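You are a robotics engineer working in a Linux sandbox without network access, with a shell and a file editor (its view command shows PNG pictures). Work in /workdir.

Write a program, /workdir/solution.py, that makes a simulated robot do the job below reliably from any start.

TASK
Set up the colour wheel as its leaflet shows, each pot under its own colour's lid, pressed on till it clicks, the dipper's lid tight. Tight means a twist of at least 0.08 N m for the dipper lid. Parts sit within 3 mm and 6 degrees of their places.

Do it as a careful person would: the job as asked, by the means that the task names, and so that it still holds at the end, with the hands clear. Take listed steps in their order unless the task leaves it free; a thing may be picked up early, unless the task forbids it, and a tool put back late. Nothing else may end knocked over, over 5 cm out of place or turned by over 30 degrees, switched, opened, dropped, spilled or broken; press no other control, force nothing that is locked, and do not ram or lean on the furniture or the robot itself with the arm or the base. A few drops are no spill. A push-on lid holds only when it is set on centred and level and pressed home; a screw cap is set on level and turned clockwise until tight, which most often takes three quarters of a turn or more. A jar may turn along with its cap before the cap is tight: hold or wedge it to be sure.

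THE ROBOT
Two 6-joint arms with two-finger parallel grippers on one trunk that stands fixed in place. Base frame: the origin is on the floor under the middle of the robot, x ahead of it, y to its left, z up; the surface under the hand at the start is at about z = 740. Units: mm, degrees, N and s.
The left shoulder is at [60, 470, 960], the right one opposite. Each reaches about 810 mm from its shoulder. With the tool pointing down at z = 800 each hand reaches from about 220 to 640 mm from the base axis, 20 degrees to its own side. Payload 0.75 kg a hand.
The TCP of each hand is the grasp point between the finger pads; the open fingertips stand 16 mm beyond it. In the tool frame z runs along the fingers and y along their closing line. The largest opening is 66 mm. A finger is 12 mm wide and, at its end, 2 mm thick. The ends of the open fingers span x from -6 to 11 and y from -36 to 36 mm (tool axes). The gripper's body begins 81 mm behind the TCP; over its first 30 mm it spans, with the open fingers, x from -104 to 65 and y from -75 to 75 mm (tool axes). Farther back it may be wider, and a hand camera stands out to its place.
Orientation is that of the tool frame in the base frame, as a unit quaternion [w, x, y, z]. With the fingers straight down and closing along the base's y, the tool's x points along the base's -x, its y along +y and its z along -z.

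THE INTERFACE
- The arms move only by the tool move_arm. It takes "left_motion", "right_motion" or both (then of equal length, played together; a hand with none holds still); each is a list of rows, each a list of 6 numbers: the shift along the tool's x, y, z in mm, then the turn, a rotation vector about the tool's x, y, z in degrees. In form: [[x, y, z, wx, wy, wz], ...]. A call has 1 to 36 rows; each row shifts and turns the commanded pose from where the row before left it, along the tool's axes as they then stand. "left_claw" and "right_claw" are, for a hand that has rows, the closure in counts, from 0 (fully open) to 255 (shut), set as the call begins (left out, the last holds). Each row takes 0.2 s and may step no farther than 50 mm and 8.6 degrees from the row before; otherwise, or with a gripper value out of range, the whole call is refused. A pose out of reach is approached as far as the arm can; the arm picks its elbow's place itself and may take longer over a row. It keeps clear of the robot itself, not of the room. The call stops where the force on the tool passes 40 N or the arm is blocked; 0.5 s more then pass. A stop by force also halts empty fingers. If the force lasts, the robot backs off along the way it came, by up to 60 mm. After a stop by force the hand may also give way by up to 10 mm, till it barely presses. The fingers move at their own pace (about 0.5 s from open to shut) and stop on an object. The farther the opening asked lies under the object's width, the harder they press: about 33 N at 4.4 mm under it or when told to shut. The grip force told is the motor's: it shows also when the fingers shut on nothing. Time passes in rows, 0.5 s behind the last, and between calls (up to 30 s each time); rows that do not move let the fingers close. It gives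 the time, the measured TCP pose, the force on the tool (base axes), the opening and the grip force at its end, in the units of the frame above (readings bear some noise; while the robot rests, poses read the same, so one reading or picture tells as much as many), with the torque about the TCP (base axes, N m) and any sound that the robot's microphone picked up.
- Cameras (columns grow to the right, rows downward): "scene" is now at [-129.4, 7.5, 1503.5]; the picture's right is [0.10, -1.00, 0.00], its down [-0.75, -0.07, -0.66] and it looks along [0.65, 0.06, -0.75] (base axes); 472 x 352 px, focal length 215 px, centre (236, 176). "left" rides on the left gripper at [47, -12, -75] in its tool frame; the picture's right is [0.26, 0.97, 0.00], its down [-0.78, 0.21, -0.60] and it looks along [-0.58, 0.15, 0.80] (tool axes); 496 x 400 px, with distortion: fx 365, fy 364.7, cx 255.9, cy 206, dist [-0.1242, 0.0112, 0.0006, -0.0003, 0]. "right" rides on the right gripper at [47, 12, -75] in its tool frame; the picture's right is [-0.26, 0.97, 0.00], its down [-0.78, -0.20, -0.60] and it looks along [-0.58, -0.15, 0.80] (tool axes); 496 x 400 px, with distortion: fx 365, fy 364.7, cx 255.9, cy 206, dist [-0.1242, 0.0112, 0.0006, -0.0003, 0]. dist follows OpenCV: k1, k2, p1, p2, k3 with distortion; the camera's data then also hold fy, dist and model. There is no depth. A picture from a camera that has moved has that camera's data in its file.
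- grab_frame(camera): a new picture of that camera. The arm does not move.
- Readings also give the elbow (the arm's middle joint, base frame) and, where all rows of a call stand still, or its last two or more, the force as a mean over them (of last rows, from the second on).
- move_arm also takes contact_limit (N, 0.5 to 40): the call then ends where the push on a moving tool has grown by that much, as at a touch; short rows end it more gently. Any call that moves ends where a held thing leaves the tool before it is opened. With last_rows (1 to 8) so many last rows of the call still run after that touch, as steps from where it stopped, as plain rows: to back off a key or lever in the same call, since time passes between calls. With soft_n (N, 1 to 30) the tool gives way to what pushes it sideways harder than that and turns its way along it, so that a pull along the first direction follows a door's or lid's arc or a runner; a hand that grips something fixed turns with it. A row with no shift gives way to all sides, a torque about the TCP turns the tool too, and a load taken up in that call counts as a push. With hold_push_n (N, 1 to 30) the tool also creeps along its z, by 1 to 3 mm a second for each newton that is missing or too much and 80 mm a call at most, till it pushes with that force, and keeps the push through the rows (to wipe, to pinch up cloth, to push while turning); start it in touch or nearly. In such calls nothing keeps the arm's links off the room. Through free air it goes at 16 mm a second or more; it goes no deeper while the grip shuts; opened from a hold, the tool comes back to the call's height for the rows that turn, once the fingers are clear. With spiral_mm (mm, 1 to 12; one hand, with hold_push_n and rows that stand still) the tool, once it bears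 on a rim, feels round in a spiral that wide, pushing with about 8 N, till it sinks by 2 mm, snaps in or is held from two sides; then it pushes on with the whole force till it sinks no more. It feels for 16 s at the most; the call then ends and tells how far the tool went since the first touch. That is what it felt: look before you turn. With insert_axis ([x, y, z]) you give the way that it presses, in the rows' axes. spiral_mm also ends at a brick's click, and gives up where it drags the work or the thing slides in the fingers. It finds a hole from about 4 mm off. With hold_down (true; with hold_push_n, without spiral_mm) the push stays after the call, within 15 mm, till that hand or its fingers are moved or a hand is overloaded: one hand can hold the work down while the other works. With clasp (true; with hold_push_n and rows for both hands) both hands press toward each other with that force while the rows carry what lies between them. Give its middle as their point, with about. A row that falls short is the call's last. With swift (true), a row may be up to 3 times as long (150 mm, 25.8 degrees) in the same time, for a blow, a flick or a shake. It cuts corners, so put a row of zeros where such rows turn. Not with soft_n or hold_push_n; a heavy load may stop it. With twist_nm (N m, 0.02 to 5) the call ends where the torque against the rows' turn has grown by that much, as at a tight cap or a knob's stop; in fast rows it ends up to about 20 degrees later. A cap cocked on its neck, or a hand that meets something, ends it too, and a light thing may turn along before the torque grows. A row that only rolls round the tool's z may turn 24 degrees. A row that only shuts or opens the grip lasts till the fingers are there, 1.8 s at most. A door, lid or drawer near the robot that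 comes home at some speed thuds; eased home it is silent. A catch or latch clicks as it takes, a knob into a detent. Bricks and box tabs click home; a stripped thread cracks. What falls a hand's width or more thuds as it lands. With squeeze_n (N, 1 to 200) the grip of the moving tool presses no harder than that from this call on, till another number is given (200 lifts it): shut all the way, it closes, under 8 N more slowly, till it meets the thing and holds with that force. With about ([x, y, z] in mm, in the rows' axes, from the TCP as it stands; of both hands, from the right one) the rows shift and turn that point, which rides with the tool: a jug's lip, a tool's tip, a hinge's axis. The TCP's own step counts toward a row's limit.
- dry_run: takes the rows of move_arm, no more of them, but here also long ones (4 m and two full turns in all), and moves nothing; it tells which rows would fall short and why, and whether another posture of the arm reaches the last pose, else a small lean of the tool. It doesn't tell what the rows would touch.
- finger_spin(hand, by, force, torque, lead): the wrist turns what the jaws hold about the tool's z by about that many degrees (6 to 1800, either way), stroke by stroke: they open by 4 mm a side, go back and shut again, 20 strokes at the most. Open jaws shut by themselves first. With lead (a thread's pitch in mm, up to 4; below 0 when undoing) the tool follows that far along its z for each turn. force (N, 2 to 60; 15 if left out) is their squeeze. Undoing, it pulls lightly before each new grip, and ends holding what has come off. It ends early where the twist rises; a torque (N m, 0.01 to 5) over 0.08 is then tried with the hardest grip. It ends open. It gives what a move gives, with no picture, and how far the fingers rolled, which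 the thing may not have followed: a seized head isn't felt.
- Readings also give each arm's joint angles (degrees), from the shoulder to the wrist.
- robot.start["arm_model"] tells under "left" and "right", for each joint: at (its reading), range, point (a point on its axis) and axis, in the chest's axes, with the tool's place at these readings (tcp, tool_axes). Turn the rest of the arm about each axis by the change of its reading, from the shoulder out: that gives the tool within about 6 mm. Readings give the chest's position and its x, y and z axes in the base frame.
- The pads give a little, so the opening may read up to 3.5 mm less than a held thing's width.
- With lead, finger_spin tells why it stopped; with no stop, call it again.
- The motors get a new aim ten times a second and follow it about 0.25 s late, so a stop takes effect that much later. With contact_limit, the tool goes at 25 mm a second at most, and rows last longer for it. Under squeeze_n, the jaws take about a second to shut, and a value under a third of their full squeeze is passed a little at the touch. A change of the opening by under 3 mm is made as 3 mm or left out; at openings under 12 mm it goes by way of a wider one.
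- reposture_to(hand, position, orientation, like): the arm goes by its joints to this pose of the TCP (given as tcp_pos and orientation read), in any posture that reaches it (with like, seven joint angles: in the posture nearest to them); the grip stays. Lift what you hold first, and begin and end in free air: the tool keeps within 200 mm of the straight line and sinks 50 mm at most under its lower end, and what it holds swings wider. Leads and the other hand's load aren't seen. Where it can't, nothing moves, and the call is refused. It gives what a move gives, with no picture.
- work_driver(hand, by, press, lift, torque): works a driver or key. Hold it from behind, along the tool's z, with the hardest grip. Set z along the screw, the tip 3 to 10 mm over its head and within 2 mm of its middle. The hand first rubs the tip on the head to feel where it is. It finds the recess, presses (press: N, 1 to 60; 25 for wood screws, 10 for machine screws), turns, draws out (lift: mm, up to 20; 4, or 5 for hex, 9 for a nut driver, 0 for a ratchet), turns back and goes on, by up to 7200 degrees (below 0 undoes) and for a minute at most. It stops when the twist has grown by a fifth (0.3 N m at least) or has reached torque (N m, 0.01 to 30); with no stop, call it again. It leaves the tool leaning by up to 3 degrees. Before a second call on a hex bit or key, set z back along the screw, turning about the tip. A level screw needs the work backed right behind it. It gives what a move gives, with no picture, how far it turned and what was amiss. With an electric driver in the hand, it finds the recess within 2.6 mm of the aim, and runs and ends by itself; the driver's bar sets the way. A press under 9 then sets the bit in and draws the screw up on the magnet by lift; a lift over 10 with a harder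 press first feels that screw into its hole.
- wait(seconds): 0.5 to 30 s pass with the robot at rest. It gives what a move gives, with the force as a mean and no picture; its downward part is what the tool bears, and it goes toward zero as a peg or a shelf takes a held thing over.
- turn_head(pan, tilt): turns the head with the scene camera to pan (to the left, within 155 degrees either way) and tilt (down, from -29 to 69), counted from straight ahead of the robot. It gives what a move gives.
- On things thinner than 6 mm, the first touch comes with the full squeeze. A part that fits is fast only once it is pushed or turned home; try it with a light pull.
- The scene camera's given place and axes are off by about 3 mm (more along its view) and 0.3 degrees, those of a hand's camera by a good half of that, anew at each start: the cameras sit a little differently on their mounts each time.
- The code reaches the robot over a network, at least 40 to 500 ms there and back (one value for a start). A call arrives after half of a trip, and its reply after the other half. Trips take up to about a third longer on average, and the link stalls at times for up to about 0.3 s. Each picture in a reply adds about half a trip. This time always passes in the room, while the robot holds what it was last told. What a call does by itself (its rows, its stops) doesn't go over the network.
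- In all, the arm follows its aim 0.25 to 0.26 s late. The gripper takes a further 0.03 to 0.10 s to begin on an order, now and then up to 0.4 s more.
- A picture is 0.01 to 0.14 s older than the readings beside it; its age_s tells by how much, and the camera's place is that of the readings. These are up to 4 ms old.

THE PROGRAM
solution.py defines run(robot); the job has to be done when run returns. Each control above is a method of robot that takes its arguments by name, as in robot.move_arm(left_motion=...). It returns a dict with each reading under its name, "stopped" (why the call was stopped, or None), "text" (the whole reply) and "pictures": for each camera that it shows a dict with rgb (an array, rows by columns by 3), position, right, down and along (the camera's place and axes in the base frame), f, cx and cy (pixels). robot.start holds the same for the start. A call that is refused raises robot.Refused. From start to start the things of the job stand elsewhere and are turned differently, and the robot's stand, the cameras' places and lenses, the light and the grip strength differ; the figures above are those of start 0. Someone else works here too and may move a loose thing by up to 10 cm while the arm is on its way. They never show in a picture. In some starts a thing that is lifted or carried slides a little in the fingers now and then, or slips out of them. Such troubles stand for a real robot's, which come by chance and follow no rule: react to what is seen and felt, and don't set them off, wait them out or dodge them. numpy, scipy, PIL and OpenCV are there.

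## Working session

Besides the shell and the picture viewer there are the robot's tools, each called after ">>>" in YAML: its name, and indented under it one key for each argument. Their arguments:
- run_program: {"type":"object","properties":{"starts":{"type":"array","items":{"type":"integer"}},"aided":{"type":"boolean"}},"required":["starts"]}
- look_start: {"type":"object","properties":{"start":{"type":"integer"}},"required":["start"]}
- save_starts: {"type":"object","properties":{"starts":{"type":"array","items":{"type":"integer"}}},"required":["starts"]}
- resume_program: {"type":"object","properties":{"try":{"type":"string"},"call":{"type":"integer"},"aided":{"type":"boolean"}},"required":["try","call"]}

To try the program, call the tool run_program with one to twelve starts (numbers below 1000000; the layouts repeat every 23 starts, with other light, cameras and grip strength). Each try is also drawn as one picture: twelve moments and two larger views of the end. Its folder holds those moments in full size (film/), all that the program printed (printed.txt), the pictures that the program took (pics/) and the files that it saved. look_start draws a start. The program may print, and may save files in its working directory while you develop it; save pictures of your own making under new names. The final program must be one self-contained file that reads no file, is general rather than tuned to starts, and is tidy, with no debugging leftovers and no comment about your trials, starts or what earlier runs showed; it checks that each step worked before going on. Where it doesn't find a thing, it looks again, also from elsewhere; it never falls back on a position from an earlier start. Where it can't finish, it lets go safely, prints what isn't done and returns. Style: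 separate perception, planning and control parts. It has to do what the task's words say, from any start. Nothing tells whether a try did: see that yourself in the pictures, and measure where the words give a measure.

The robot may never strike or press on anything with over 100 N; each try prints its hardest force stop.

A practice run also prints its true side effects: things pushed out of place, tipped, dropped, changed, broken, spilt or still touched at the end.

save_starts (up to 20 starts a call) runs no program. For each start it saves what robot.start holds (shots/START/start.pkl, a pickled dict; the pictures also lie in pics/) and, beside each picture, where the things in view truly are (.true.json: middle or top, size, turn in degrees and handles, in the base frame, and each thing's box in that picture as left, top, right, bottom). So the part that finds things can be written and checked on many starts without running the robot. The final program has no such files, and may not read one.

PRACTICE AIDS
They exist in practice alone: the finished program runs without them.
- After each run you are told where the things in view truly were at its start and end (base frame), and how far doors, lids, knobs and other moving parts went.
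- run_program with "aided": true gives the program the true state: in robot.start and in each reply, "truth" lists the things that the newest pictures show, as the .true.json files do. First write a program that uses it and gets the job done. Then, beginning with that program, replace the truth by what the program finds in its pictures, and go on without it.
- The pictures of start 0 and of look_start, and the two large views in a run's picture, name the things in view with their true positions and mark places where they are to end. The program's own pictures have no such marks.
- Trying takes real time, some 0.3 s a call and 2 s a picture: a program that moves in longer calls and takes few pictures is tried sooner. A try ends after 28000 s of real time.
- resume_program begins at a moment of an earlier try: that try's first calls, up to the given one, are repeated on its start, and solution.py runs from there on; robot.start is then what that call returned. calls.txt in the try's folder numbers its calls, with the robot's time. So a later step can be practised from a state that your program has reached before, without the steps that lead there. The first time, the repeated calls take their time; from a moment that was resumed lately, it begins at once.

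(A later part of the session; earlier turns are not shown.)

```bash
cd /workdir && cat src/a_head.py src/c_tumbled.py
```

```text
"""Sets up the colour wheel: dipper, dipper lid, eight paint pots and their lids.

Perception finds the wheel and the parts with the cameras and calibrates both arms on the
wheel.  Planning chooses arms, grasps and resting places.  Control moves the soft arms by
their joints.  The job at the end strings these together and checks every step.

Lengths are in mm and angles in radians, unless a name or a comment says degrees.
Poses are 4x4 matrices in the base frame.
"""
import copy
from collections import namedtuple
from contextlib import suppress
from functools import lru_cache

import cv2
import numpy as np
from scipy.ndimage import gaussian_filter1d, maximum_filter1d
from scipy.optimize import least_squares
from scipy.spatial.transform import Rotation

# ======================================================================================
# The set, its leaflet and the robot's hand
# ======================================================================================

# The leaflet's view from above: colours clockwise from the well with the yellow dot.
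COLOURS = ("yellow", "orange", "red", "pink", "purple", "blue", "teal", "green")
DOTTED = ("yellow", "red", "blue")
POT_ORDER = ("pink", "red", "orange", "yellow", "green", "teal", "blue", "purple")
LID_ORDER = ("green", "teal", "blue", "purple", "pink", "red", "orange", "yellow")

TABLE_Z = 740.0
MAT_Z = 752.0
MAT_HALF = np.array([160.0, 400.0])
WHEEL_Z = 769.0
WHEEL_RADIUS = 102.2
WELL_RING = 68.0
WELL_RADIUS = 16.5
WELL_DEPTH = 12.0
SOCKET_APOTHEM = 24.7
DOT_RING = 93.5
DOT_RADIUS = 6.0

# A kind of part: its greatest radius, its height, the radius of its top face, its width in the
# grip, the jaws' opening round it, and where it is pinched (below its top, behind the fingertips).
Kind = namedtuple("Kind", "name radius height face width opening depth inset")
POT = Kind("pot", 15.0, 34.0, 11.7, 28.5, 40.0, 10.5, 4.0)
LID = Kind("lid", 16.5, 10.0, 12.6, 31.5, 43.0, 6.5, 0.0)
DIPPER = Kind("dipper", 26.5, 49.5, 19.8, 43.3, 57.0, 16.0, 4.0)
CAP = Kind("dipper lid", 24.0, 12.0, 24.0, 47.9, 61.0, 6.5, 0.0)
NECK_RADIUS, NECK_HEIGHT = 13.3, 5.6
HOLLOW_RADIUS = 13.6
PAINT_RADIUS, PAINT_DEPTH = 13.6, 32.0
RIM_RADII, SHOULDER_DEPTH = (19.1, 20.45), 7.6
HEX_APOTHEM, HEX_HEIGHTS = 23.0, (2.5, 14.5)


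class Part(namedtuple("Part", "kind colour")):
    """A part of the set.  Its pose is that of the middle of its top, with z along its axis."""

    def __str__(self):
        return f"{self.colour} {self.kind.name}".strip()


THE_DIPPER, THE_CAP = Part(DIPPER, ""), Part(CAP, "")
STEPS = (THE_DIPPER, THE_CAP, *(Part(POT, c) for c in POT_ORDER), *(Part(LID, c) for c in LID_ORDER))

# How far a lid's top stands above what it closes when it is laid on, and the dipper's when it is screwed home.
LID_LAID, CAP_LAID, CAP_HOME = 5.4, 8.7, 4.5

HANDS = ("left", "right")
STAND_FRONT, STAND_TOP = 182.0, 832.0
FULL_OPENING = 66.0
# Outline of a finger as (x, distance out from its pad, z) in the tool frame.
FINGER_TIP = np.array([[-1.7, 0.07, 16.55], [8.2, 0.07, 16.55]])
FINGER_BACK = np.array([[-2.22, 0.07, 15.0], [-20.23, 5.1, -35.0]])
FINGER_FRONT = np.array([[8.22, 3.03, 15.0], [13.3, 13.72, -10.0]])
TIP = np.array([3.2, 0.0, 16.5])


# ======================================================================================
# Geometry
# ======================================================================================

UP = np.array([0.0, 0.0, 1.0])
rad = np.radians
TIPPED = rad(12)


def unit(v):
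    return v / (np.linalg.norm(v, axis=-1, keepdims=True) + 1e-12)


def wrap(angle, period=2 * np.pi):
    return (angle + period / 2) % period - period / 2


def turn(vector):
    """Rotation matrix of a rotation vector."""
    return cv2.Rodrigues(np.asarray(vector, float).reshape(3))[0]


def turn_of(matrix):
    """Rotation vector of a rotation matrix."""
    return Rotation.from_matrix(matrix).as_rotvec()


def turn_y(angle):
    c, s = np.cos(angle), np.sin(angle)
    return np.array([[c, 0.0, s], [0.0, 1.0, 0.0], [-s, 0.0, c]])


def turn_z(angle):
    c, s = np.cos(angle), np.sin(angle)
    return np.array([[c, -s, 0.0], [s, c, 0.0], [0.0, 0.0, 1.0]])


def turn_onto(a, b):
    """The least rotation that takes direction a to direction b."""
    return turn(unit(np.cross(a, b)) * angle_between(a, b))


def angle_between(a, b):
    return np.arctan2(np.linalg.norm(np.cross(a, b)), np.dot(a, b))


def nearest_rotation(matrix):
    u, _, vt = np.linalg.svd(matrix)
    return u @ vt


def heading(v):
    return np.arctan2(v[1], v[0])


def direction(angle):
    """Level unit vector(s) with that heading."""
    return np.stack([np.cos(angle), np.sin(angle), np.zeros_like(angle, float)], -1)


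def frame(rotation, position):
    pose = np.eye(4)
    pose[:3, :3] = rotation
    pose[:3, 3] = position
    return pose


def upright(position):
    return frame(np.eye(3), position)


def inverse(pose):
    return frame(pose[:3, :3].T, -pose[:3, :3].T @ pose[:3, 3])


def apply(pose, points):
    return np.asarray(points, float) @ pose[:3, :3].T + pose[:3, 3]


def shifted(pose, shift):
    return frame(pose[:3, :3], pose[:3, 3] + shift)


def nudged(pose, step):
    """The pose shifted by step[:3] and turned about its origin by step[3:] (base axes)."""
    return frame(turn(step[3:]) @ pose[:3, :3], pose[:3, 3] + step[:3])


def step_between(a, b):
    """The step that nudges pose a to pose b."""
    return np.r_[b[:3, 3] - a[:3, 3], turn_of(b[:3, :3] @ a[:3, :3].T)]


def attitude(yaw, pitch):
    """Tool rotation with the fingers leaning from straight down towards the heading yaw."""
    return turn_z(yaw) @ turn_y(np.pi - pitch)


def backed(tool, distance):
    """The tool's pose drawn back along its fingers and a little upwards."""
    return shifted(tool, distance * unit(0.4 * UP - tool[:3, 2]))


def tilt_of(pose):
    return angle_between(pose[:3, 2], UP)


def lies(pose):
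    return tilt_of(pose) > rad(60)


def overturned(pose):
    return tilt_of(pose) > rad(135)


def middle_of(kind, pose):
    return apply(pose, -kind.height / 2 * UP)


def upside_down(kind):
    """The turn, in a part's frame, that swaps its ends."""
    return frame(turn_y(np.pi), -kind.height * UP)


def levelled(pose, z):
    """The pose set upright, at that height."""
    return frame(turn_onto(pose[:3, 2], UP) @ pose[:3, :3], np.r_[pose[:2, 3], z])


def stance(top, axis):
    """Pose of a round part with that axis, its x axis in the upright plane through the axis."""
    return frame(turn_z(heading(axis)) @ turn_y(angle_between(axis, UP)), top)


def ring(radius, count, z=0.0):
    """Points on a circle round the z axis, and their outward directions."""
    outward = direction((np.arange(count) + 0.5) * 2 * np.pi / count)
    return radius * outward + z * UP, outward


def square_grid(half, pitch):
    """Level points, a pitch apart, up to `half` either way from the origin."""
    count = int(half / pitch)
    x, y = np.meshgrid(*[np.arange(-count, count + 1) * pitch] * 2, indexing="ij")
    return np.stack([x, y, np.zeros_like(x)], -1)


class Chain:
    """Kinematics of an arm.  Its angles are: heading, lean of the upper arm, bend of the
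    elbow, roll of the forearm, bend of the wrist and roll of the tool."""

    def __init__(self, shoulder, lengths, zeros=np.zeros(6)):
        self.shoulder = np.asarray(shoulder, float)
        self.lengths = np.asarray(lengths, float)
        self.zeros = zeros

    def links(self, angles):
        """The joints' axes, a point on each of them, and the tool's pose."""
        q = angles + self.zeros
        base = turn_z(q[0])
        forearm = base @ turn_y(q[1] + q[2])
        rolled = forearm @ turn_z(q[3])
        tool = rolled @ turn_y(q[4]) @ turn_z(q[5])
        elbow = self.shoulder + self.lengths[0] * (base @ turn_y(q[1]))[:, 2]
        wrist = elbow + self.lengths[1] * forearm[:, 2]
        axes = np.array([UP, base[:, 1], base[:, 1], forearm[:, 2], rolled[:, 1], tool[:, 2]])
        points = np.array([self.shoulder, self.shoulder, elbow, wrist, wrist, wrist])
        return axes, points, frame(tool, wrist + self.lengths[2] * tool[:, 2])

    def pose(self, angles):
        return self.links(angles)[2]

    def jacobian(self, angles):
        axes, points, tool = self.links(angles)
        return np.vstack([np.cross(axes, tool[:3, 3] - points).T, axes.T])

    def solve(self, pose):
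        """Angles for a pose, elbow up; the elbow comes out straight where it is too far."""
        upper, fore, hand = self.lengths
        reach = pose[:3, 3] - hand * pose[:3, 2] - self.shoulder
        azimuth = heading(reach)
        cosine = (reach @ reach - upper ** 2 - fore ** 2) / (2 * upper * fore)
        bend = np.arccos(min(1.0, max(-1.0, cosine)))
        lean = (np.arctan2(np.hypot(reach[0], reach[1]), reach[2])
                - np.arctan2(fore * np.sin(bend), upper + fore * np.cos(bend)))
        rest = (turn_z(azimuth) @ turn_y(lean + bend)).T @ pose[:3, :3]
        wrist = (np.arctan2(rest[1, 2], rest[0, 2]), np.arccos(min(1.0, rest[2, 2])),
                 np.arctan2(rest[2, 1], -rest[2, 0]))
        return np.array([azimuth, lean, bend, *wrist]) - self.zeros

    def corrected(self, errors):
        """This chain with errors in its zeros (6), its shoulder's place (3) and lengths (3)."""
        return Chain(self.shoulder + errors[6:9], self.lengths + errors[9:12], errors[:6])


# ======================================================================================
# Perception: a part that may rest in any way
# ======================================================================================

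AXES = np.vstack([UP, -UP, *(np.sin(tilt) * ring(1.0, round(24 * np.sin(tilt)))[0] + np.cos(tilt) * UP
                             for tilt in rad(np.arange(15, 166, 15)))])


def edge_support(view, edges, outline, pose, shifts):
    """How well a view's edges run along a posed outline, summed over it, for each of some shifts in pixels."""
    pixels, ahead = (view.project(apply(pose, outline.points + step * outline.along)) for step in (0.0, 0.1))
    across = (unit(ahead - pixels) @ [1, -1j]) ** 2
    weights = np.c_[across.real, across.imag].ravel().astype(np.float32)
    return view.sample(np.float32(pixels) + np.float32(shifts)[:, None], edges).reshape(len(shifts), -1) @ weights


def likely_poses(views, kind, middles, axes, offsets):
    """For each of some middles and axes of a part, the pose at one of the offsets that the edges in the
    views support best; the likeliest first."""
    fields = [cv2.GaussianBlur(np.dstack([field.real, field.imag]).astype(np.float32), (0, 0), 1.5)
              for field in (edge_field(view.image, view.open) for view in views)]
    found = []
    for middle in middles:
        shifts = [view.project(middle + offsets) - view.project(middle) for view in views]
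        for axis in axes:
            pose = stance(middle + kind.height / 2 * axis, axis)
            outlines = [OUTLINES[kind](view, pose) for view in views]
            support = sum(edge_support(view, edges, outline, pose, shift)
                          for view, edges, outline, shift in zip(views, fields, outlines, shifts))
            found.append((np.max(support) / (sum(len(outline.points) for outline in outlines) + 20),
                          shifted(pose, offsets[np.argmax(support)])))
    return [pose for _, pose in sorted(found, key=lambda one: -one[0])]


def skin(kind):
    """Patches on a pot or on either kind of lid: their points, their normals and whether they are coloured or white."""
    def top(radius, coloured):
        return ring(radius, 12)[0], UP, coloured

    def bottom(radius, coloured):
        return ring(radius, 12, -min(kind.height, PAINT_DEPTH))[0], -UP, coloured

    return {LID: (top(4, True), top(9, True), top(14.5, False), (*ring(LID.radius, 24, -5.0), False),
                  bottom(4, False), bottom(9, False), bottom(15, False)),
            POT: (top(4, True), top(8, True), (*ring(NECK_RADIUS, 36, -3.0), False),
                  (*ring(PAINT_RADIUS, 24, -10.0), True), (*ring(PAINT_RADIUS, 24, -19.0), True),
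                  bottom(7, True), bottom(12.5, True)),
            CAP: (top(8, True), top(20, True), (*ring(CAP.radius, 12, -6.0), True),
                  bottom(8, True), bottom(20, True))}[kind]


def like_part(part, hsv, strictness=0.0):
    """Which pixels have a part's own colour, judged with a strictness from 0 to 1."""
    hue, saturation, value = np.moveaxis(hsv, -1, 0)
    if part is THE_CAP:
        return value < 120 - 60 * strictness
    return (saturation > 0.15 + 0.5 * strictness) & (colour_index(hue) == COLOURS.index(part.colour))


def like_white(hsv, strictness=0.0):
    return (hsv[..., 1] < 0.3) & (hsv[..., 2] > 80 + 160 * strictness)


def colour_share(views, part, pose):
    """The share of a part's surface that shows its colour, or white, where it should."""
    if part is THE_DIPPER:
        return 1.0
    right = []
    for view in views:
        eye = apply(inverse(pose), view.eye)
        for points, normals, coloured in skin(part.kind):
            shown = points[(unit(eye - points) * normals).sum(1) > 0.5]
            for hsv in map(hsv_of, colours_at(view, pose, shown) if len(shown) else ()):
                right.append(like_part(part, hsv) if coloured else like_white(hsv))
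    return np.sum(right) / (len(right) + 1)


def hollowness(view, pose):
    """How much darker than the rest the darkest part is of the dipper lid's end that faces a camera."""
    end = -CAP.height * (facing(view, pose)[1] < 0)
    shades = colours_at(view, pose, np.vstack([ring(radius, 24, end)[0] for radius in (6.0, 11.0, 15.0, 18.0)]))
    return np.ptp(np.log(np.percentile(shades.mean(1), (8, 60)) + 5)) if len(shades) > 10 else 0.0


def right_way_round(views, pose):
    """The pose of the dipper's lid, whose outline is the same either way up, with its hollow end below its top."""
    rises = [facing(view, pose)[1] for view in views]
    votes = sum(rise * np.sign(0.3 - hollowness(view, pose)) for view, rise in zip(views, rises))
    return pose if votes > 0 else pose @ upside_down(CAP)


def find_pose(views, part, middle):
    """The pose of a part whose middle is within about 20 mm of a point and which may be turned any way;
    None if the views agree on none."""
    def merit(fit):
        return fit.matched * fit.share * colour_share(views, part, fit.pose) ** 2

    def fits_near(centre, axes, reach, pitch, spans):
        level = square_grid(reach, pitch).reshape(-1, 3)
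        offsets = np.vstack([level + rise * UP for rise in np.arange(-reach, reach + 1, pitch)])
        axes = [axis for axis in axes if kind is not DIPPER or axis[2] > -0.3]
        fits = [fit_outline(views, guess, OUTLINES[kind], spans, doubt_of(4, 4, 10, 10), slack=1.2)
                for rank, guess in enumerate(likely_poses(views, kind, [centre], axes, offsets))
                if rank < 14 or abs(guess[2, 2]) > 0.99]
        return sorted(fits, key=merit, reverse=True)

    def refined(rough):
        axes = [UP, -UP, rough.pose[:3, 2], *unit(ring(0.2, 8, 1.0)[0]) @ rough.pose[:3, :3].T]
        return max(rough, fits_near(middle_of(kind, rough.pose), axes, 9, 1.0, (4, 3, 2))[0], key=merit)

    kind = part.kind
    fit = max(map(refined, fits_near(middle, AXES, 21, 3.0, (8, 5, 3, 2))[:3]), key=merit)
    least_share = 0.48 if tilt_of(fit.pose) > TIPPED else 0.6
    if fit.matched < 60 or fit.share < least_share or colour_share(views, part, fit.pose) < 0.62:
        return None
    return right_way_round(views, fit.pose) if kind is CAP else fit.pose


def traces_of(view, table, part):
    """Points at which a view shows something that may be a part, turned any way."""
    if part is THE_DIPPER:
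        middles = view.on_level(view.centre, MAT_Z) + square_grid(120, 40.0).reshape(-1, 3)
        middles[:, 2] = table.floor(middles) + HEX_APOTHEM
        offsets = square_grid(20, 2.0).reshape(-1, 3)
        poses = likely_poses([view], DIPPER, middles[table.holds(middles)], ring(1.0, 36)[0], offsets)
        return [middle_of(DIPPER, pose) for pose in poses[:2]]
    hsv = cv2.cvtColor(cv2.GaussianBlur(view.image, (0, 0), 0.7), cv2.COLOR_RGB2HSV)
    areas = np.array([0.6, 6.0]) * part.kind.radius ** 2
    pixels = patches(view, [like_part(part, hsv, strictness) for strictness in np.linspace(1, 0, 5)], areas, WHEEL_Z)
    if part.kind is LID:
        others = [apply(pose, part_shape(other.kind)) for other, pose in table.poses().items() if other != part]
        whites = [like_white(hsv, strictness) for strictness in np.linspace(1, 0, 9)]
        pixels += patches(view.without(others), whites, areas, WHEEL_Z)
    return [point for pixel in pixels if table.holds(point := standing_at(view, table, pixel, part.kind.radius))]
```

```bash
cd /workdir && cat src/f_job.py; cat dev/hook.py; cat dev/x_drop.py
```

```text
# ======================================================================================
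# The job: finding its bearings
# ======================================================================================

# Views of the wheel for calibration: distance, and the tool's yaw, pitch and roll in degrees.
CALIBRATION_VIEWS = ((300, 0, -10, 0), (240, 35, 5, 0), (330, 30, 0, 35), (220, 0, 12, -30), (250, -35, 5, 0),
                     (330, -30, 0, -35), (210, 0, 12, 30), (250, 0, 22, 0), (185, 0, 5, 0))
HEAD_POSES = ((0, 50), (0, 38), (25, 50), (-25, 50), (0, 62))


class Stuck(Exception):
    """The job can't go on."""


class Scout:
    """Moves the hands' cameras over the table and keeps the table's model up to date."""

    def __init__(self, robot):
        self.robot = robot
        self.arms = [Arm(robot, hand) for hand in HANDS]
        self.out = set(self.arms)  # the arms that aren't parked
        self.unsure = set()  # the loose parts that may have tumbled
        self.table = None

    def travel(self, arm, goal, opening=FULL_OPENING):
        """Takes the tool up, across and down to the goal.  False if the arm was stopped."""
        for other in self.out - {arm}:
            self.park(other)
        self.out.add(arm)
        up, *across = carrying(arm, self.table, goal) if arm.load else crossing(arm, goal)
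        return ((up[2, 3] < arm.pose[2, 3] + 3 or arm.move(up, speed=110.0))
                and arm.move(*across, speed=130.0 if arm.load else 220.0, opening=None if arm.load else opening)
                and (abs(across[-1][2, 3] - goal[2, 3]) < 1 or arm.move(goal, speed=110.0)))

    def park(self, arm):
        up, *across = crossing(arm, parking(arm))
        arm.move(up, speed=110.0)
        arm.move(*across, speed=220.0, opening=FULL_OPENING)
        self.out.discard(arm)

    def find_table(self):
        """Finds the wheel and the mat with the head's camera."""
        for arm in self.arms:
            self.park(arm)
        for pan, tilt in HEAD_POSES:
            self.robot.turn_head(pan=pan, tilt=tilt)
            picture = self.robot.grab_frame(camera="scene")["pictures"]["scene"]
            view = View(picture, camera_pose(picture))
            wheel, contrast = search_wheel(view, upright(view.on_level(view.centre, WHEEL_Z)), 330)
            if contrast > 0.45:
                self.table = Table(search_mat(view, wheel[:3, 3]), wheel)
                return
        raise Stuck("the colour wheel was not found")

    def calibrate(self, arm):
        """Fits the arm's errors to views of the wheel, starting afresh if the wheel is moved.
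        Gives what the fit was made from."""
        table, model = self.table, None
        for distance, *turns in CALIBRATION_VIEWS * 4:
            goal = viewpoint(arm, table, table.wheel[:3, 3], distance, *rad(turns))
            if goal is None or not self.travel(arm, goal):
                continue
            picture = arm.picture()
            if model is None:
                start = self.robot.start
                arm.mount = locate_camera([(start["pictures"][arm.hand], start[arm.hand + "_gripper_width"]),
                                           (picture, arm.opening)], arm.mount)
                model = ArmModel(arm.read_chain, arm.mount, [])
            view = arm.view(picture)
            seen = sight_bare_wheel(view, table.wheel, oriented=bool(model.sightings))
            if seen is None:
                continue
            if np.linalg.norm(seen[:3, 3] - table.wheel[:3, 3]) > 35:
                model.sightings.clear()
            model.sightings.append((arm.angles, inverse(view.pose) @ seen))
            [truth], wheel, misfit = fit_arms([model], levelled(seen, WHEEL_Z))
            if misfit > 1.5:
                del model.sightings[:-1]
                table.wheel = levelled(seen, WHEEL_Z)
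                continue
            (arm.chain, arm.mount), table.wheel = truth, wheel
            if len(model.sightings) == len(CALIBRATION_VIEWS):
                return model
        raise Stuck(f"the {arm.hand} hand's camera gave no steady view of the wheel")

    def calibrate_both(self):
        """Calibrates each arm, makes sure that both saw the wheel in one place, and fits them together."""
        models, wheels = {}, {}
        for arm in self.arms:
            models[arm], wheels[arm] = self.calibrate(arm), self.table.wheel
        for arm in self.arms * 3:
            moved = inverse(wheels[arm]) @ self.find_wheel(arm)
            if np.linalg.norm(moved[:3, 3]) < 3:
                break
            wheels[arm] = self.table.wheel
            models[arm].sightings[:] = [(angles, seen @ moved) for angles, seen in models[arm].sightings]
        truths, self.table.wheel, _ = fit_arms(list(models.values()), levelled(self.table.wheel, WHEEL_Z))
        for arm, truth in zip(models, truths):
            arm.chain, arm.mount = truth

    def find_wheel(self, arm):
        """Looks for the wheel from above, and all round its last place if it isn't there."""
        table = self.table
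        for offset in ((0, 0), (0, 90), (0, -90), (90, 0), (-90, 0)):
            goal = viewpoint(arm, table, table.wheel[:3, 3] + [*offset, 0], 300, pitch=rad(-15), high=0.1)
            if goal is not None and self.travel(arm, goal):
                view = arm.view()
                guess, _ = search_wheel(view, table.wheel, 140, table.empty_wells())
                if self.update_wheel(arm, view, guess, (10, 6, 3, 2), least=50):
                    return table.wheel
        raise Stuck("the colour wheel was lost")

    def update_wheel(self, arm, view, guess, spans=(6, 3, 2), least=12):
        """Fits the wheel near a guess, leaving out what parts cover.  False if it isn't there."""
        table = self.table
        view = view.without([apply(guess @ seat, part_shape(part.kind)) for part, seat in table.seated.items()]
                            + [apply(pose, part_shape(part.kind)) for part, pose in table.loose.items()]
                            + [apply(arm.pose, points) for points in arm.load_shape()])
        outline = wheel_outline(table.empty_wells(), THE_DIPPER not in table.seated)
        if (pose := recognise_wheel(view, guess, outline, spans, least)) is not None:
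            table.wheel = pose
        return pose is not None

    def look_down(self, point):
        """A view from high above a point, by the nearer hand that can give one; None if none can."""
        for arm in sorted(self.arms, key=lambda arm: -arm.side * point[1] - 40 * (arm in self.out)):
            goal = viewpoint(arm, self.table, point, 290, pitch=rad(-21), high=0.2)
            if goal is not None and self.travel(arm, goal):
                return arm.view()
        return None

    def survey(self):
        """Looks over the whole table: first for the mat's edges, then for all parts."""
        table = self.table
        views = [view for view in map(self.look_down, survey_spots(table, 0)) if view]
        doubt = doubt_of(8, 0.1, 0.02, 1.5)
        table.mat = fit_outline(views, table.mat, mat_outline(), (24, 12, 6, 3), doubt, slack=1.5).pose
        table.loose = agree([sighting for view in views for sighting in sight_parts(view, table)])
        missing = [part for part in STEPS if part not in table.loose]
        gaps = survey_spots(table, 1) + survey_spots(table, 2)
        if missing and not any(found for _, found in self.search(missing, gaps)):
            raise Stuck(", ".join(f"the {part}" for part in missing if part not in table.loose) + " could not be found")

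    def search(self, wanted, spots):
        """Looks at one spot after another and takes note of parts that have moved.  Yields each view,
        and whether the wanted parts have been found."""
        table, known, sightings = self.table, self.table.poses(), []
        for view in filter(None, map(self.look_down, spots)):
            sightings += [sighting for sighting in sight_parts(view, table) if not mistaken(sighting, known)]
            found = agree(sightings)
            table.loose.update({part: pose for part, pose in found.items() if part not in table.loose
                                or np.linalg.norm(pose[:3, 3] - table.loose[part][:3, 3]) > 10})
            for part in wanted:
                pose = recognise(view, part, table.loose[part]) if part in table.loose else None
                if pose is not None and not mistaken(Sighting(part, view.eye, pose, 1.0), table.poses()):
                    table.loose[part] = found[part] = pose
            yield view, all(part in found for part in wanted)

    def look_round(self, point, count=3):
        """Close views of a point from some sides."""
        arm, views = max(self.arms, key=lambda arm: arm.side * point[1]), []
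        for yaw in rad(40) * (np.arange(count) - (count - 1) / 2):
            goal = viewpoint(arm, self.table, point, 185, yaw, rad(-10), high=0.0)
            if goal is not None and self.travel(arm, goal):
                views.append(arm.view())
        return views

    def locate(self, part):
        """Makes sure where a loose part is, looking ever farther round its last place, and closely at
        whatever may be the part."""
        def found_among(points):
            for point in sorted(points, key=lambda point: np.linalg.norm(point - place)):
                tries = sum(np.linalg.norm(point - other) < 15 for other in examined)
                examined.append(point)
                if tries < 2 and self.examine(part, point, self.look_round(point, 3 + tries)):
                    return True
            return False

        def on_wheel(point):
            return table.off_wheel(point) < part.kind.radius

        table, examined = self.table, []
        place, seat = (middle_of(part.kind, pose) for pose in (table.loose[part], table.seat(part)))
        if (part in self.unsure or on_wheel(place)) and found_among([place, seat] if on_wheel(place) else [place]):
            return
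        spots = sorted((spot for sweep in range(3) for spot in survey_spots(table, sweep)),
                       key=lambda spot: np.linalg.norm(spot - place))
        for view, found in self.search([part], [place, *(place + ring(70.0, 4)[0]), *spots]):
            middle = middle_of(part.kind, table.loose[part])
            if found and (part in self.unsure or on_wheel(middle)) and found_among([middle]):
                return
            if found and not on_wheel(middle) and (part is not THE_DIPPER or self.locate_foot(self.look_round(middle))):
                return
            if found_among(traces_of(view, table, part)):
                return
        raise Stuck(f"the {part} could not be found")

    def examine(self, part, point, views):
        """Looks in close views for a part that may rest near a point in any way.  False if it isn't there."""
        table = self.table
        pose = find_pose(views, part, point) if len(views) > 1 else None
        if pose is None or table.is_another(part, pose) or table.sinks(part.kind, pose):
            return False
        table.loose[part] = table.settled(part.kind, pose)
        return part is not THE_DIPPER or tilt_of(pose) > TIPPED or self.locate_foot(views)

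    def locate_foot(self, views):
        """Finds out how the dipper's six-sided foot is turned.  False if the views don't agree."""
        sights = [(view, seen) for view in views
                  if (seen := recognise(view, THE_DIPPER, self.table.loose[THE_DIPPER])) is not None]
        if len(sights) < 2 or np.ptp([seen[:3, 3] for _, seen in sights], axis=0).max() > 5:
            return False
        pose = sights[-1][1]
        self.table.loose[THE_DIPPER] = frame(turn_onto(UP, pose[:3, 2]) @ turn_z(orient_dipper(sights)), pose[:3, 3])
        return True


import sys, time, pickle, functools, traceback
sys.path.insert(0, '/workdir/dev')
from rec import Rec
np.set_printoptions(precision=1, suppress=True, linewidth=200)
TAG = ['']
ROBOT = [None]
TRACE = open('trace.txt', 'w', buffering=1)
DEPTH = [0]
def log(*a): print('%4d' % ROBOT[0].n, ' ' * DEPTH[0], *a, file=TRACE)
_view = Arm.view
def _logged_view(self, picture=None):
    v = _view(self, picture)
    self.robot.note(TAG[0] or sys._getframe(1).f_code.co_name, hand=self.hand, camera=v.pose, tool=self.pose, opening=self.opening)
    return v
Arm.view = _logged_view

def part_named(name):
    if name == 'water dipper': return THE_DIPPER
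    if name == 'dipper lid': return THE_CAP
    w = name.split()
    if name.endswith('paint pot'): return Part(POT, w[0])
    if name.endswith('pot lid'): return Part(LID, w[0])

def true_pose(e):
    p = part_named(e['name']); t = rad(e['tilt']); ax = np.array([-np.sin(t), 0, np.cos(t)])
    c = np.array(e['centre'], float)
    if t < 0.05: return frame(turn_z(rad(e['yaw'])), [c[0], c[1], e['foot_top_z'][0] + p.kind.height])
    return stance(c + ax * p.kind.height / 2, ax)

def show(x):
    if isinstance(x, Arm): return x.hand[0].upper()
    if isinstance(x, Part): return str(x)
    if isinstance(x, Kind): return x.name
    if isinstance(x, Move): return 'Move(%.1f %s lean %s goal %s)' % (x.cost, show(x.arm), x.arm and round(np.degrees(np.arccos(-x.grasp[2, 2])) * np.sign(x.grasp[2, 0] * -1)), show(x.goal))
    if isinstance(x, np.ndarray) and x.shape == (4, 4): return '%s<%.1f@%.0f' % (x[:3, 3], np.degrees(tilt_of(x)), np.degrees(heading(x[:3, 2])))
    if isinstance(x, (float, np.floating)): return '%.2f' % x
    if isinstance(x, tuple): return '(' + ' '.join(show(y) for y in x) + ')'
    if isinstance(x, (View, Table, list, Scout)): return ''
    return str(x)

def truth_of(part):
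    return [(e['centre'], e['tilt'], e['yaw']) for e in ROBOT[0].truth or [] if part_named(e['name']) == part]

def traced(f, enter=True):
    @functools.wraps(f)
    def g(*a, **k):
        head = f.__name__ + ' ' + ' '.join(filter(None, (show(x) for x in a)))
        if enter: log('>', head); DEPTH[0] += 1
        try: r = f(*a, **k)
        finally: DEPTH[0] -= enter
        log('<', f.__name__ if enter else head, '=', show(r), *(truth_of(a[1]) if f.__name__ in ('recognise', 'find_pose') else ()))
        return r
    return g

for name in ('install', 'carry', 'make_room', 'seat', 'set_down', 'screw', 'press', 'survey', 'calibrate_both', 'drag_wheel', 'review', 'turn_over'):
    if hasattr(Job, name): setattr(Job, name, traced(getattr(Job, name)))
for name in ('pick', 'hover', 'lower', 'inspect', 'stroke', 'find_wheel', 'locate', 'locate_foot', 'locate_closely', 'locate_lying_dipper', 'insert', 'check_seat', 'let_go'):
    if hasattr(Job, name): setattr(Job, name, traced(getattr(Job, name), False))
recognise, orient_dipper, find_pose = traced(recognise, False), traced(orient_dipper, False), traced(find_pose, False)
_traces_of = traces_of
def traces_of(view, table, part):
    r = _traces_of(view, table, part); log('traces', len(r), *truth_of(part)); return r
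Arm.settle = traced(Arm.settle, False)
_held = recognise_held
def recognise_held(view, part, tool, guess):
    r = _held(view, part, tool, guess); log('< recognise', part, show(guess), '=', show(r), *truth_of(part)); return r
_wiggle = Job.wiggle
def _logged_wiggle(self, arm, tool, steps):
    _wiggle(self, arm, tool, steps); log('< wiggled = %.2f' % (arm.pose[2, 3] - tool[2, 3]))
Job.wiggle = _logged_wiggle
_plan_move = plan_move
def plan_move(arms, table, part, direct=True):
    m = _plan_move(arms, table, part, direct); log('plan', str(part), show(table.loose[part]), show(m)); return m
_take = Arm._take
def _logged_take(self, reply):
    _take(self, reply)
    if reply.get('stopped') or reply.get('heard'): log('!!', self.hand, reply.get('stopped'), reply.get('heard'), self.pose[:3, 3], reply[self.hand + '_force'], reply[self.hand + '_moment'], self.opening)
Arm._take = _logged_take
_slip = Slipped.__init__
def _logged_slip(self, *a):
    _slip(self, *a); log('SLIP')
Slipped.__init__ = _logged_slip
_update = Scout.update_wheel
def _logged_update(self, *a, **k):
    old = self.table.wheel; ok = _update(self, *a, **k)
    log('wheel', ok, step_between(old, self.table.wheel)[:3], '%.1f' % np.degrees(step_between(old, self.table.wheel)[5])); return ok
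Scout.update_wheel = _logged_update

def snapshot(job):
    state = {k: v for k, v in job.__dict__.items() if k not in ('robot', 'arms', 'out', 'table')}
    arms = [{k: (v.__dict__ if isinstance(v, Chain) else v) for k, v in a.__dict__.items() if k not in ('robot', 'reply', 'load')} for a in job.arms]
    t = job.table
    return dict(arms=arms, out=[a.hand for a in job.out], done=[STEPS.index(p) for p in job.done], mat=t.mat, wheel=t.wheel,
                loose={STEPS.index(p): v for p, v in t.loose.items()}, seated={STEPS.index(p): v for p, v in t.seated.items()})
_carry = Job.carry
def _saved_carry(self, part, *a, **k):
    self.robot.note('state', part=STEPS.index(part), state=snapshot(self)); return _carry(self, part, *a, **k)
Job.carry = _saved_carry

_run = run
def run(robot):
    ROBOT[0] = robot = Rec(robot)
    t0 = time.process_time()
    try: _run(robot)
    except Exception: log(traceback.format_exc()); print(traceback.format_exc()[-600:])
    print('calls', robot.n, 'cpu %.0f' % (time.process_time() - t0))

_examine = Scout.examine
def _saved_examine(self, part, point, views):
    self.robot.note('examine', part=STEPS.index(part), point=point, count=len(views), state=snapshot(self)); return _examine(self, part, point, views)
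Scout.examine = _saved_examine

import random
DROP = [None]
_send = Arm.send
def _dropping_send(self, commands, rest=0, opening=None, **options):
    if self.load and DROP[0] is not None and len(commands) > 3:
        if DROP[0] >= len(commands): DROP[0] -= len(commands)
        else:
            k = DROP[0]; DROP[0] = None
            load, self.load = self.load, None
            if k: _send(self, commands[:k])
            at = self.pose[:3, 3]
            _send(self, commands[k:k + 3], opening=load.kind.opening + 6)
            log('note DROP', str(load), at, *truth_of(load))
            self.load = load
            raise Slipped()
    return _send(self, commands, rest, opening, **options)
Arm.send = _dropping_send
_install = Job.install
def _trying_install(self, part):
    DROP[0] = random.randrange(6, 26) if random.random() < 0.7 else None
    if base_of(part) and base_of(part) not in self.done: return
    try: _install(self, part)
    except Stuck as e:
        print('stuck', part, e); log('note STUCK', e, *truth_of(part))
        if part is THE_DIPPER: raise
Job.install = _trying_install
```

```bash
cd /workdir && ls runs/042_start169 | head -20; grep -nE "^ *(67[0-7]|69[0-6]|77[7-9]|78[0-3]|83[2-8]) " runs/042_start169/calls.txt | cut -c1-260
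```

```text
calls.txt
film
film.png
log.pkl
pics
printed.txt
solution.py
trace.txt
670:670 1066.4 s move_arm
671:671 1067.2 s move_arm
672:672 1068.9 s move_arm
673:673 1070.1 s move_arm
674:674 1072.2 s move_arm
675:675 1074.0 s move_arm
676:676 1075.5 s move_arm
677:677 1079.8 s move_arm
690:690 1107.0 s move_arm
691:691 1107.8 s move_arm
692:692 1109.5 s move_arm
693:693 1110.8 s move_arm
694:694 1112.8 s move_arm
695:695 1114.7 s move_arm
696:696 1116.2 s move_arm
777:777 1255.9 s move_arm
778:778 1256.7 s move_arm
779:779 1258.4 s move_arm
780:780 1259.6 s move_arm
781:781 1261.3 s move_arm
782:782 1263.1 s move_arm
783:783 1264.4 s move_arm
832:832 1332.9 s move_arm
833:833 1333.8 s move_arm
834:834 1335.4 s move_arm
835:835 1336.6 s move_arm
836:836 1338.3 s move_arm
837:837 1340.2 s move_arm
838:838 1341.6 s move_arm
```

```bash
cd /workdir && cat dev/rec.py; cat tmp/v.py; cat tmp/st.py; cat tmp/c1.py | head -60
```

```text
import pickle, cv2, numpy as np, sys, time
class Rec:
    """Records every call and reply to log.pkl (stream of pickles)."""
    def __init__(s,robot):
        s._r=robot; s.start=robot.start; s.Refused=robot.Refused; s.f=open('log.pkl','wb'); s.n=0; s.truth=robot.start.get('truth')
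        s.dump(dict(call='start',reply=s.pack(robot.start)))
    def pack(s,r):
        r=dict(r); r['pictures']={k:{**p,'rgb':cv2.imencode('.png',np.asarray(p['rgb']))[1]} for k,p in (r.get('pictures') or {}).items()}; return r
    def dump(s,e): pickle.dump(e,s.f); s.f.flush()
    def note(s,tag,**k): s.dump(dict(call='note',tag=tag,n=s.n,**k))
    def __getattr__(s,name):
        def f(**k):
            r=getattr(s._r,name)(**k); s.n+=1; s.truth=r.get('truth',s.truth); s.dump(dict(call=name,args=k,reply=s.pack(r),n=s.n)); return r
        return f
def load(path):
    out=[]
    with open(path+'/log.pkl','rb') as f:
        while True:
            try: out.append(pickle.load(f))
            except EOFError: return out
def pic(e,h=None):
    P=e['reply']['pictures']; p=P[h] if h else next(iter(P.values())); return {**p,'rgb':cv2.imdecode(p['rgb'],1)}
import sys; sys.path.insert(0,'dev'); sys.path.insert(0,'tmp')
from lib import *
from rec import load,pic
from mont import mont
np.set_printoptions(precision=2,suppress=True,linewidth=220)
def shots(run):
    L=load(run); out=[]
    for p,e in zip(L,L[1:]):
        if e['call']=='note' and 'camera' in e and p['call']=='grab_frame':
            v=View(pic(p),e['camera']); v.tag=e['tag']; v.n=e['n']; v.note=e; v.truth=p['reply'].get('truth')
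            if 'tool' in e: v.hide_fingers(e['tool'],e['opening']); v.tool=e['tool']
            out.append(v)
    return out
def crop(v,centre,half=70,scale=3,lines=(),label=None):
    c=np.round(v.project(np.array(centre,float)[None])[0]).astype(int)
    im=cv2.copyMakeBorder(v.image[...,::-1].astype(np.uint8),500,500,500,500,0)
    c=np.clip(c,-300,700)
    im=im[500+c[1]-half:500+c[1]+half,500+c[0]-half:500+c[0]+half]
    im=cv2.resize(im,None,fx=scale,fy=scale,interpolation=cv2.INTER_CUBIC)
    for pts in lines:
        for p in (v.project(pts)-c+half+0.5)*scale-0.5: cv2.circle(im,tuple(np.round(p*16).astype(int)),10,(0,0,255),-1,cv2.LINE_AA,4)
    if label: cv2.putText(im,label,(3,14),0,0.5,(0,0,255),1)
    return im
def part_named(name):
    if name=='water dipper': return THE_DIPPER
    if name=='dipper lid': return THE_CAP
    w=name.split()
    if name.endswith('paint pot'): return Part(POT,w[0])
    if name.endswith('pot lid'): return Part(LID,w[0])
def true_pose(e):
    p=part_named(e['name']); t=rad(e['tilt']); ax=np.array([-np.sin(t),0,np.cos(t)])
    c=np.array(e['centre'],float)
    if t<0.05: return frame(turn_z(rad(e['yaw'])),[c[0],c[1],e['foot_top_z'][0]+p.kind.height])
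    return stance(c+ax*p.kind.height/2,ax)
def layout(s):
    import json
    T={}
    for c in ('scene','left','right'):
        for e in json.load(open('shots/%d/pics/000_%s.true.json'%(s,c)))['things']: T[e['name']]=e
    w=T['colour wheel disc']
    t=Table(frame(np.eye(3),[550,w['centre'][1],752]),frame(turn_z(rad(w['yaw'])),[*w['centre'][:2],769]))
    for n,e in T.items():
        if part_named(n): t.loose[part_named(n)]=true_pose(e)
    return t
def data(s):
    import pickle
    D=pickle.load(open('tmp/data%d.pkl'%s,'rb')); out=[]
    for d in D['V']:
        v=View({**d['png'],'rgb':cv2.imdecode(d['png']['rgb'],1)},d['camera']); v.hide_fingers(d['tool'],d['opening'])
        v.tag,v.n,v.truth,v.tool,v.hand=d['tag'],d['n'],d['truth'],d['tool'],d['hand']; out.append(v)
    T=[e for v in out for e in v.truth if 'disc' in e['name']][0]
    return out,Table(frame(np.eye(3),[D['wheel'][0,3]+550-T['centre'][0],D['wheel'][1,3],752]),D['wheel']),D
DS=(100,101,103,105,112,113,114,92,99,109)
def truths(v):
    return {part_named(e['name']):true_pose(e) for e in v.truth if part_named(e['name'])}
def offset(V,t):
    T=[e for v in V if v.tag=='survey' for e in v.truth if 'disc' in e['name']][0]
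    return np.r_[t.wheel[:2,3]-T['centre'][:2],0]
def hsv(c):
    return cv2.cvtColor(np.asarray(c,np.float32).reshape(1,-1,3),cv2.COLOR_RGB2HSV)[0]
from v import *
def state(run,call):
    L=load('runs/'+run); st=dict(L[0]['reply']); st['pictures']={k:pic(L[0],k) for k in st['pictures']}
    class P: start=st
    job=Job(P); S=[e for e in L if e['call']=='note' and e['tag']=='state' and e['n']<=call][-1]['state']
    for a,sv in zip(job.arms,S['arms']):
        c=sv['chain']; a.chain=Chain(c['shoulder'],c['lengths'],c['zeros']); a.mount=sv['mount']; a.angles=sv['angles']
    t=job.table=Table(S['mat'],S['wheel']); t.loose={STEPS[k]:v for k,v in S['loose'].items()}; t.seated={STEPS[k]:v for k,v in S['seated'].items()}
    return job
from v import *
import lib,sys
class Replay:
    class Refused(Exception): pass
    def __init__(s,L):
        s.L=[e for e in L if e['call']!='note']; s.i=0; s.start=s.un(s.L[0])
    def un(s,e):
        r=dict(e['reply']); r['pictures']={k:pic(e,k) for k in r['pictures']}; return r
    def __getattr__(s,name):
        def f(**k):
            s.i+=1; e=s.L[s.i]
            assert e['call']==name,(s.i,e['call'],name)
            return s.un(e)
        return f
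if __name__=='__main__':
  for run in sys.argv[1:]:
    R=Replay(load('runs/'+run)); job=Job(R)
    fa=lib.fit_arms
    def f(models,wheel):
        r=fa(models,wheel); print(R.i,[len(m.sightings) for m in models],'seen',wheel[:3,3],'%.1f'%np.degrees(heading(wheel[:3,0])),'fit',r[1][:3,3],'misfit %.2f'%r[2]); return r
    lib.fit_arms=f
    job.find_table(); print(job.table.wheel[:3,3]); job.calibrate_both()
    lib.fit_arms=fa
    for a in job.arms: print(np.degrees(a.chain.zeros),a.chain.shoulder-a.read_chain.shoulder,a.chain.lengths-a.read_chain.lengths)
```

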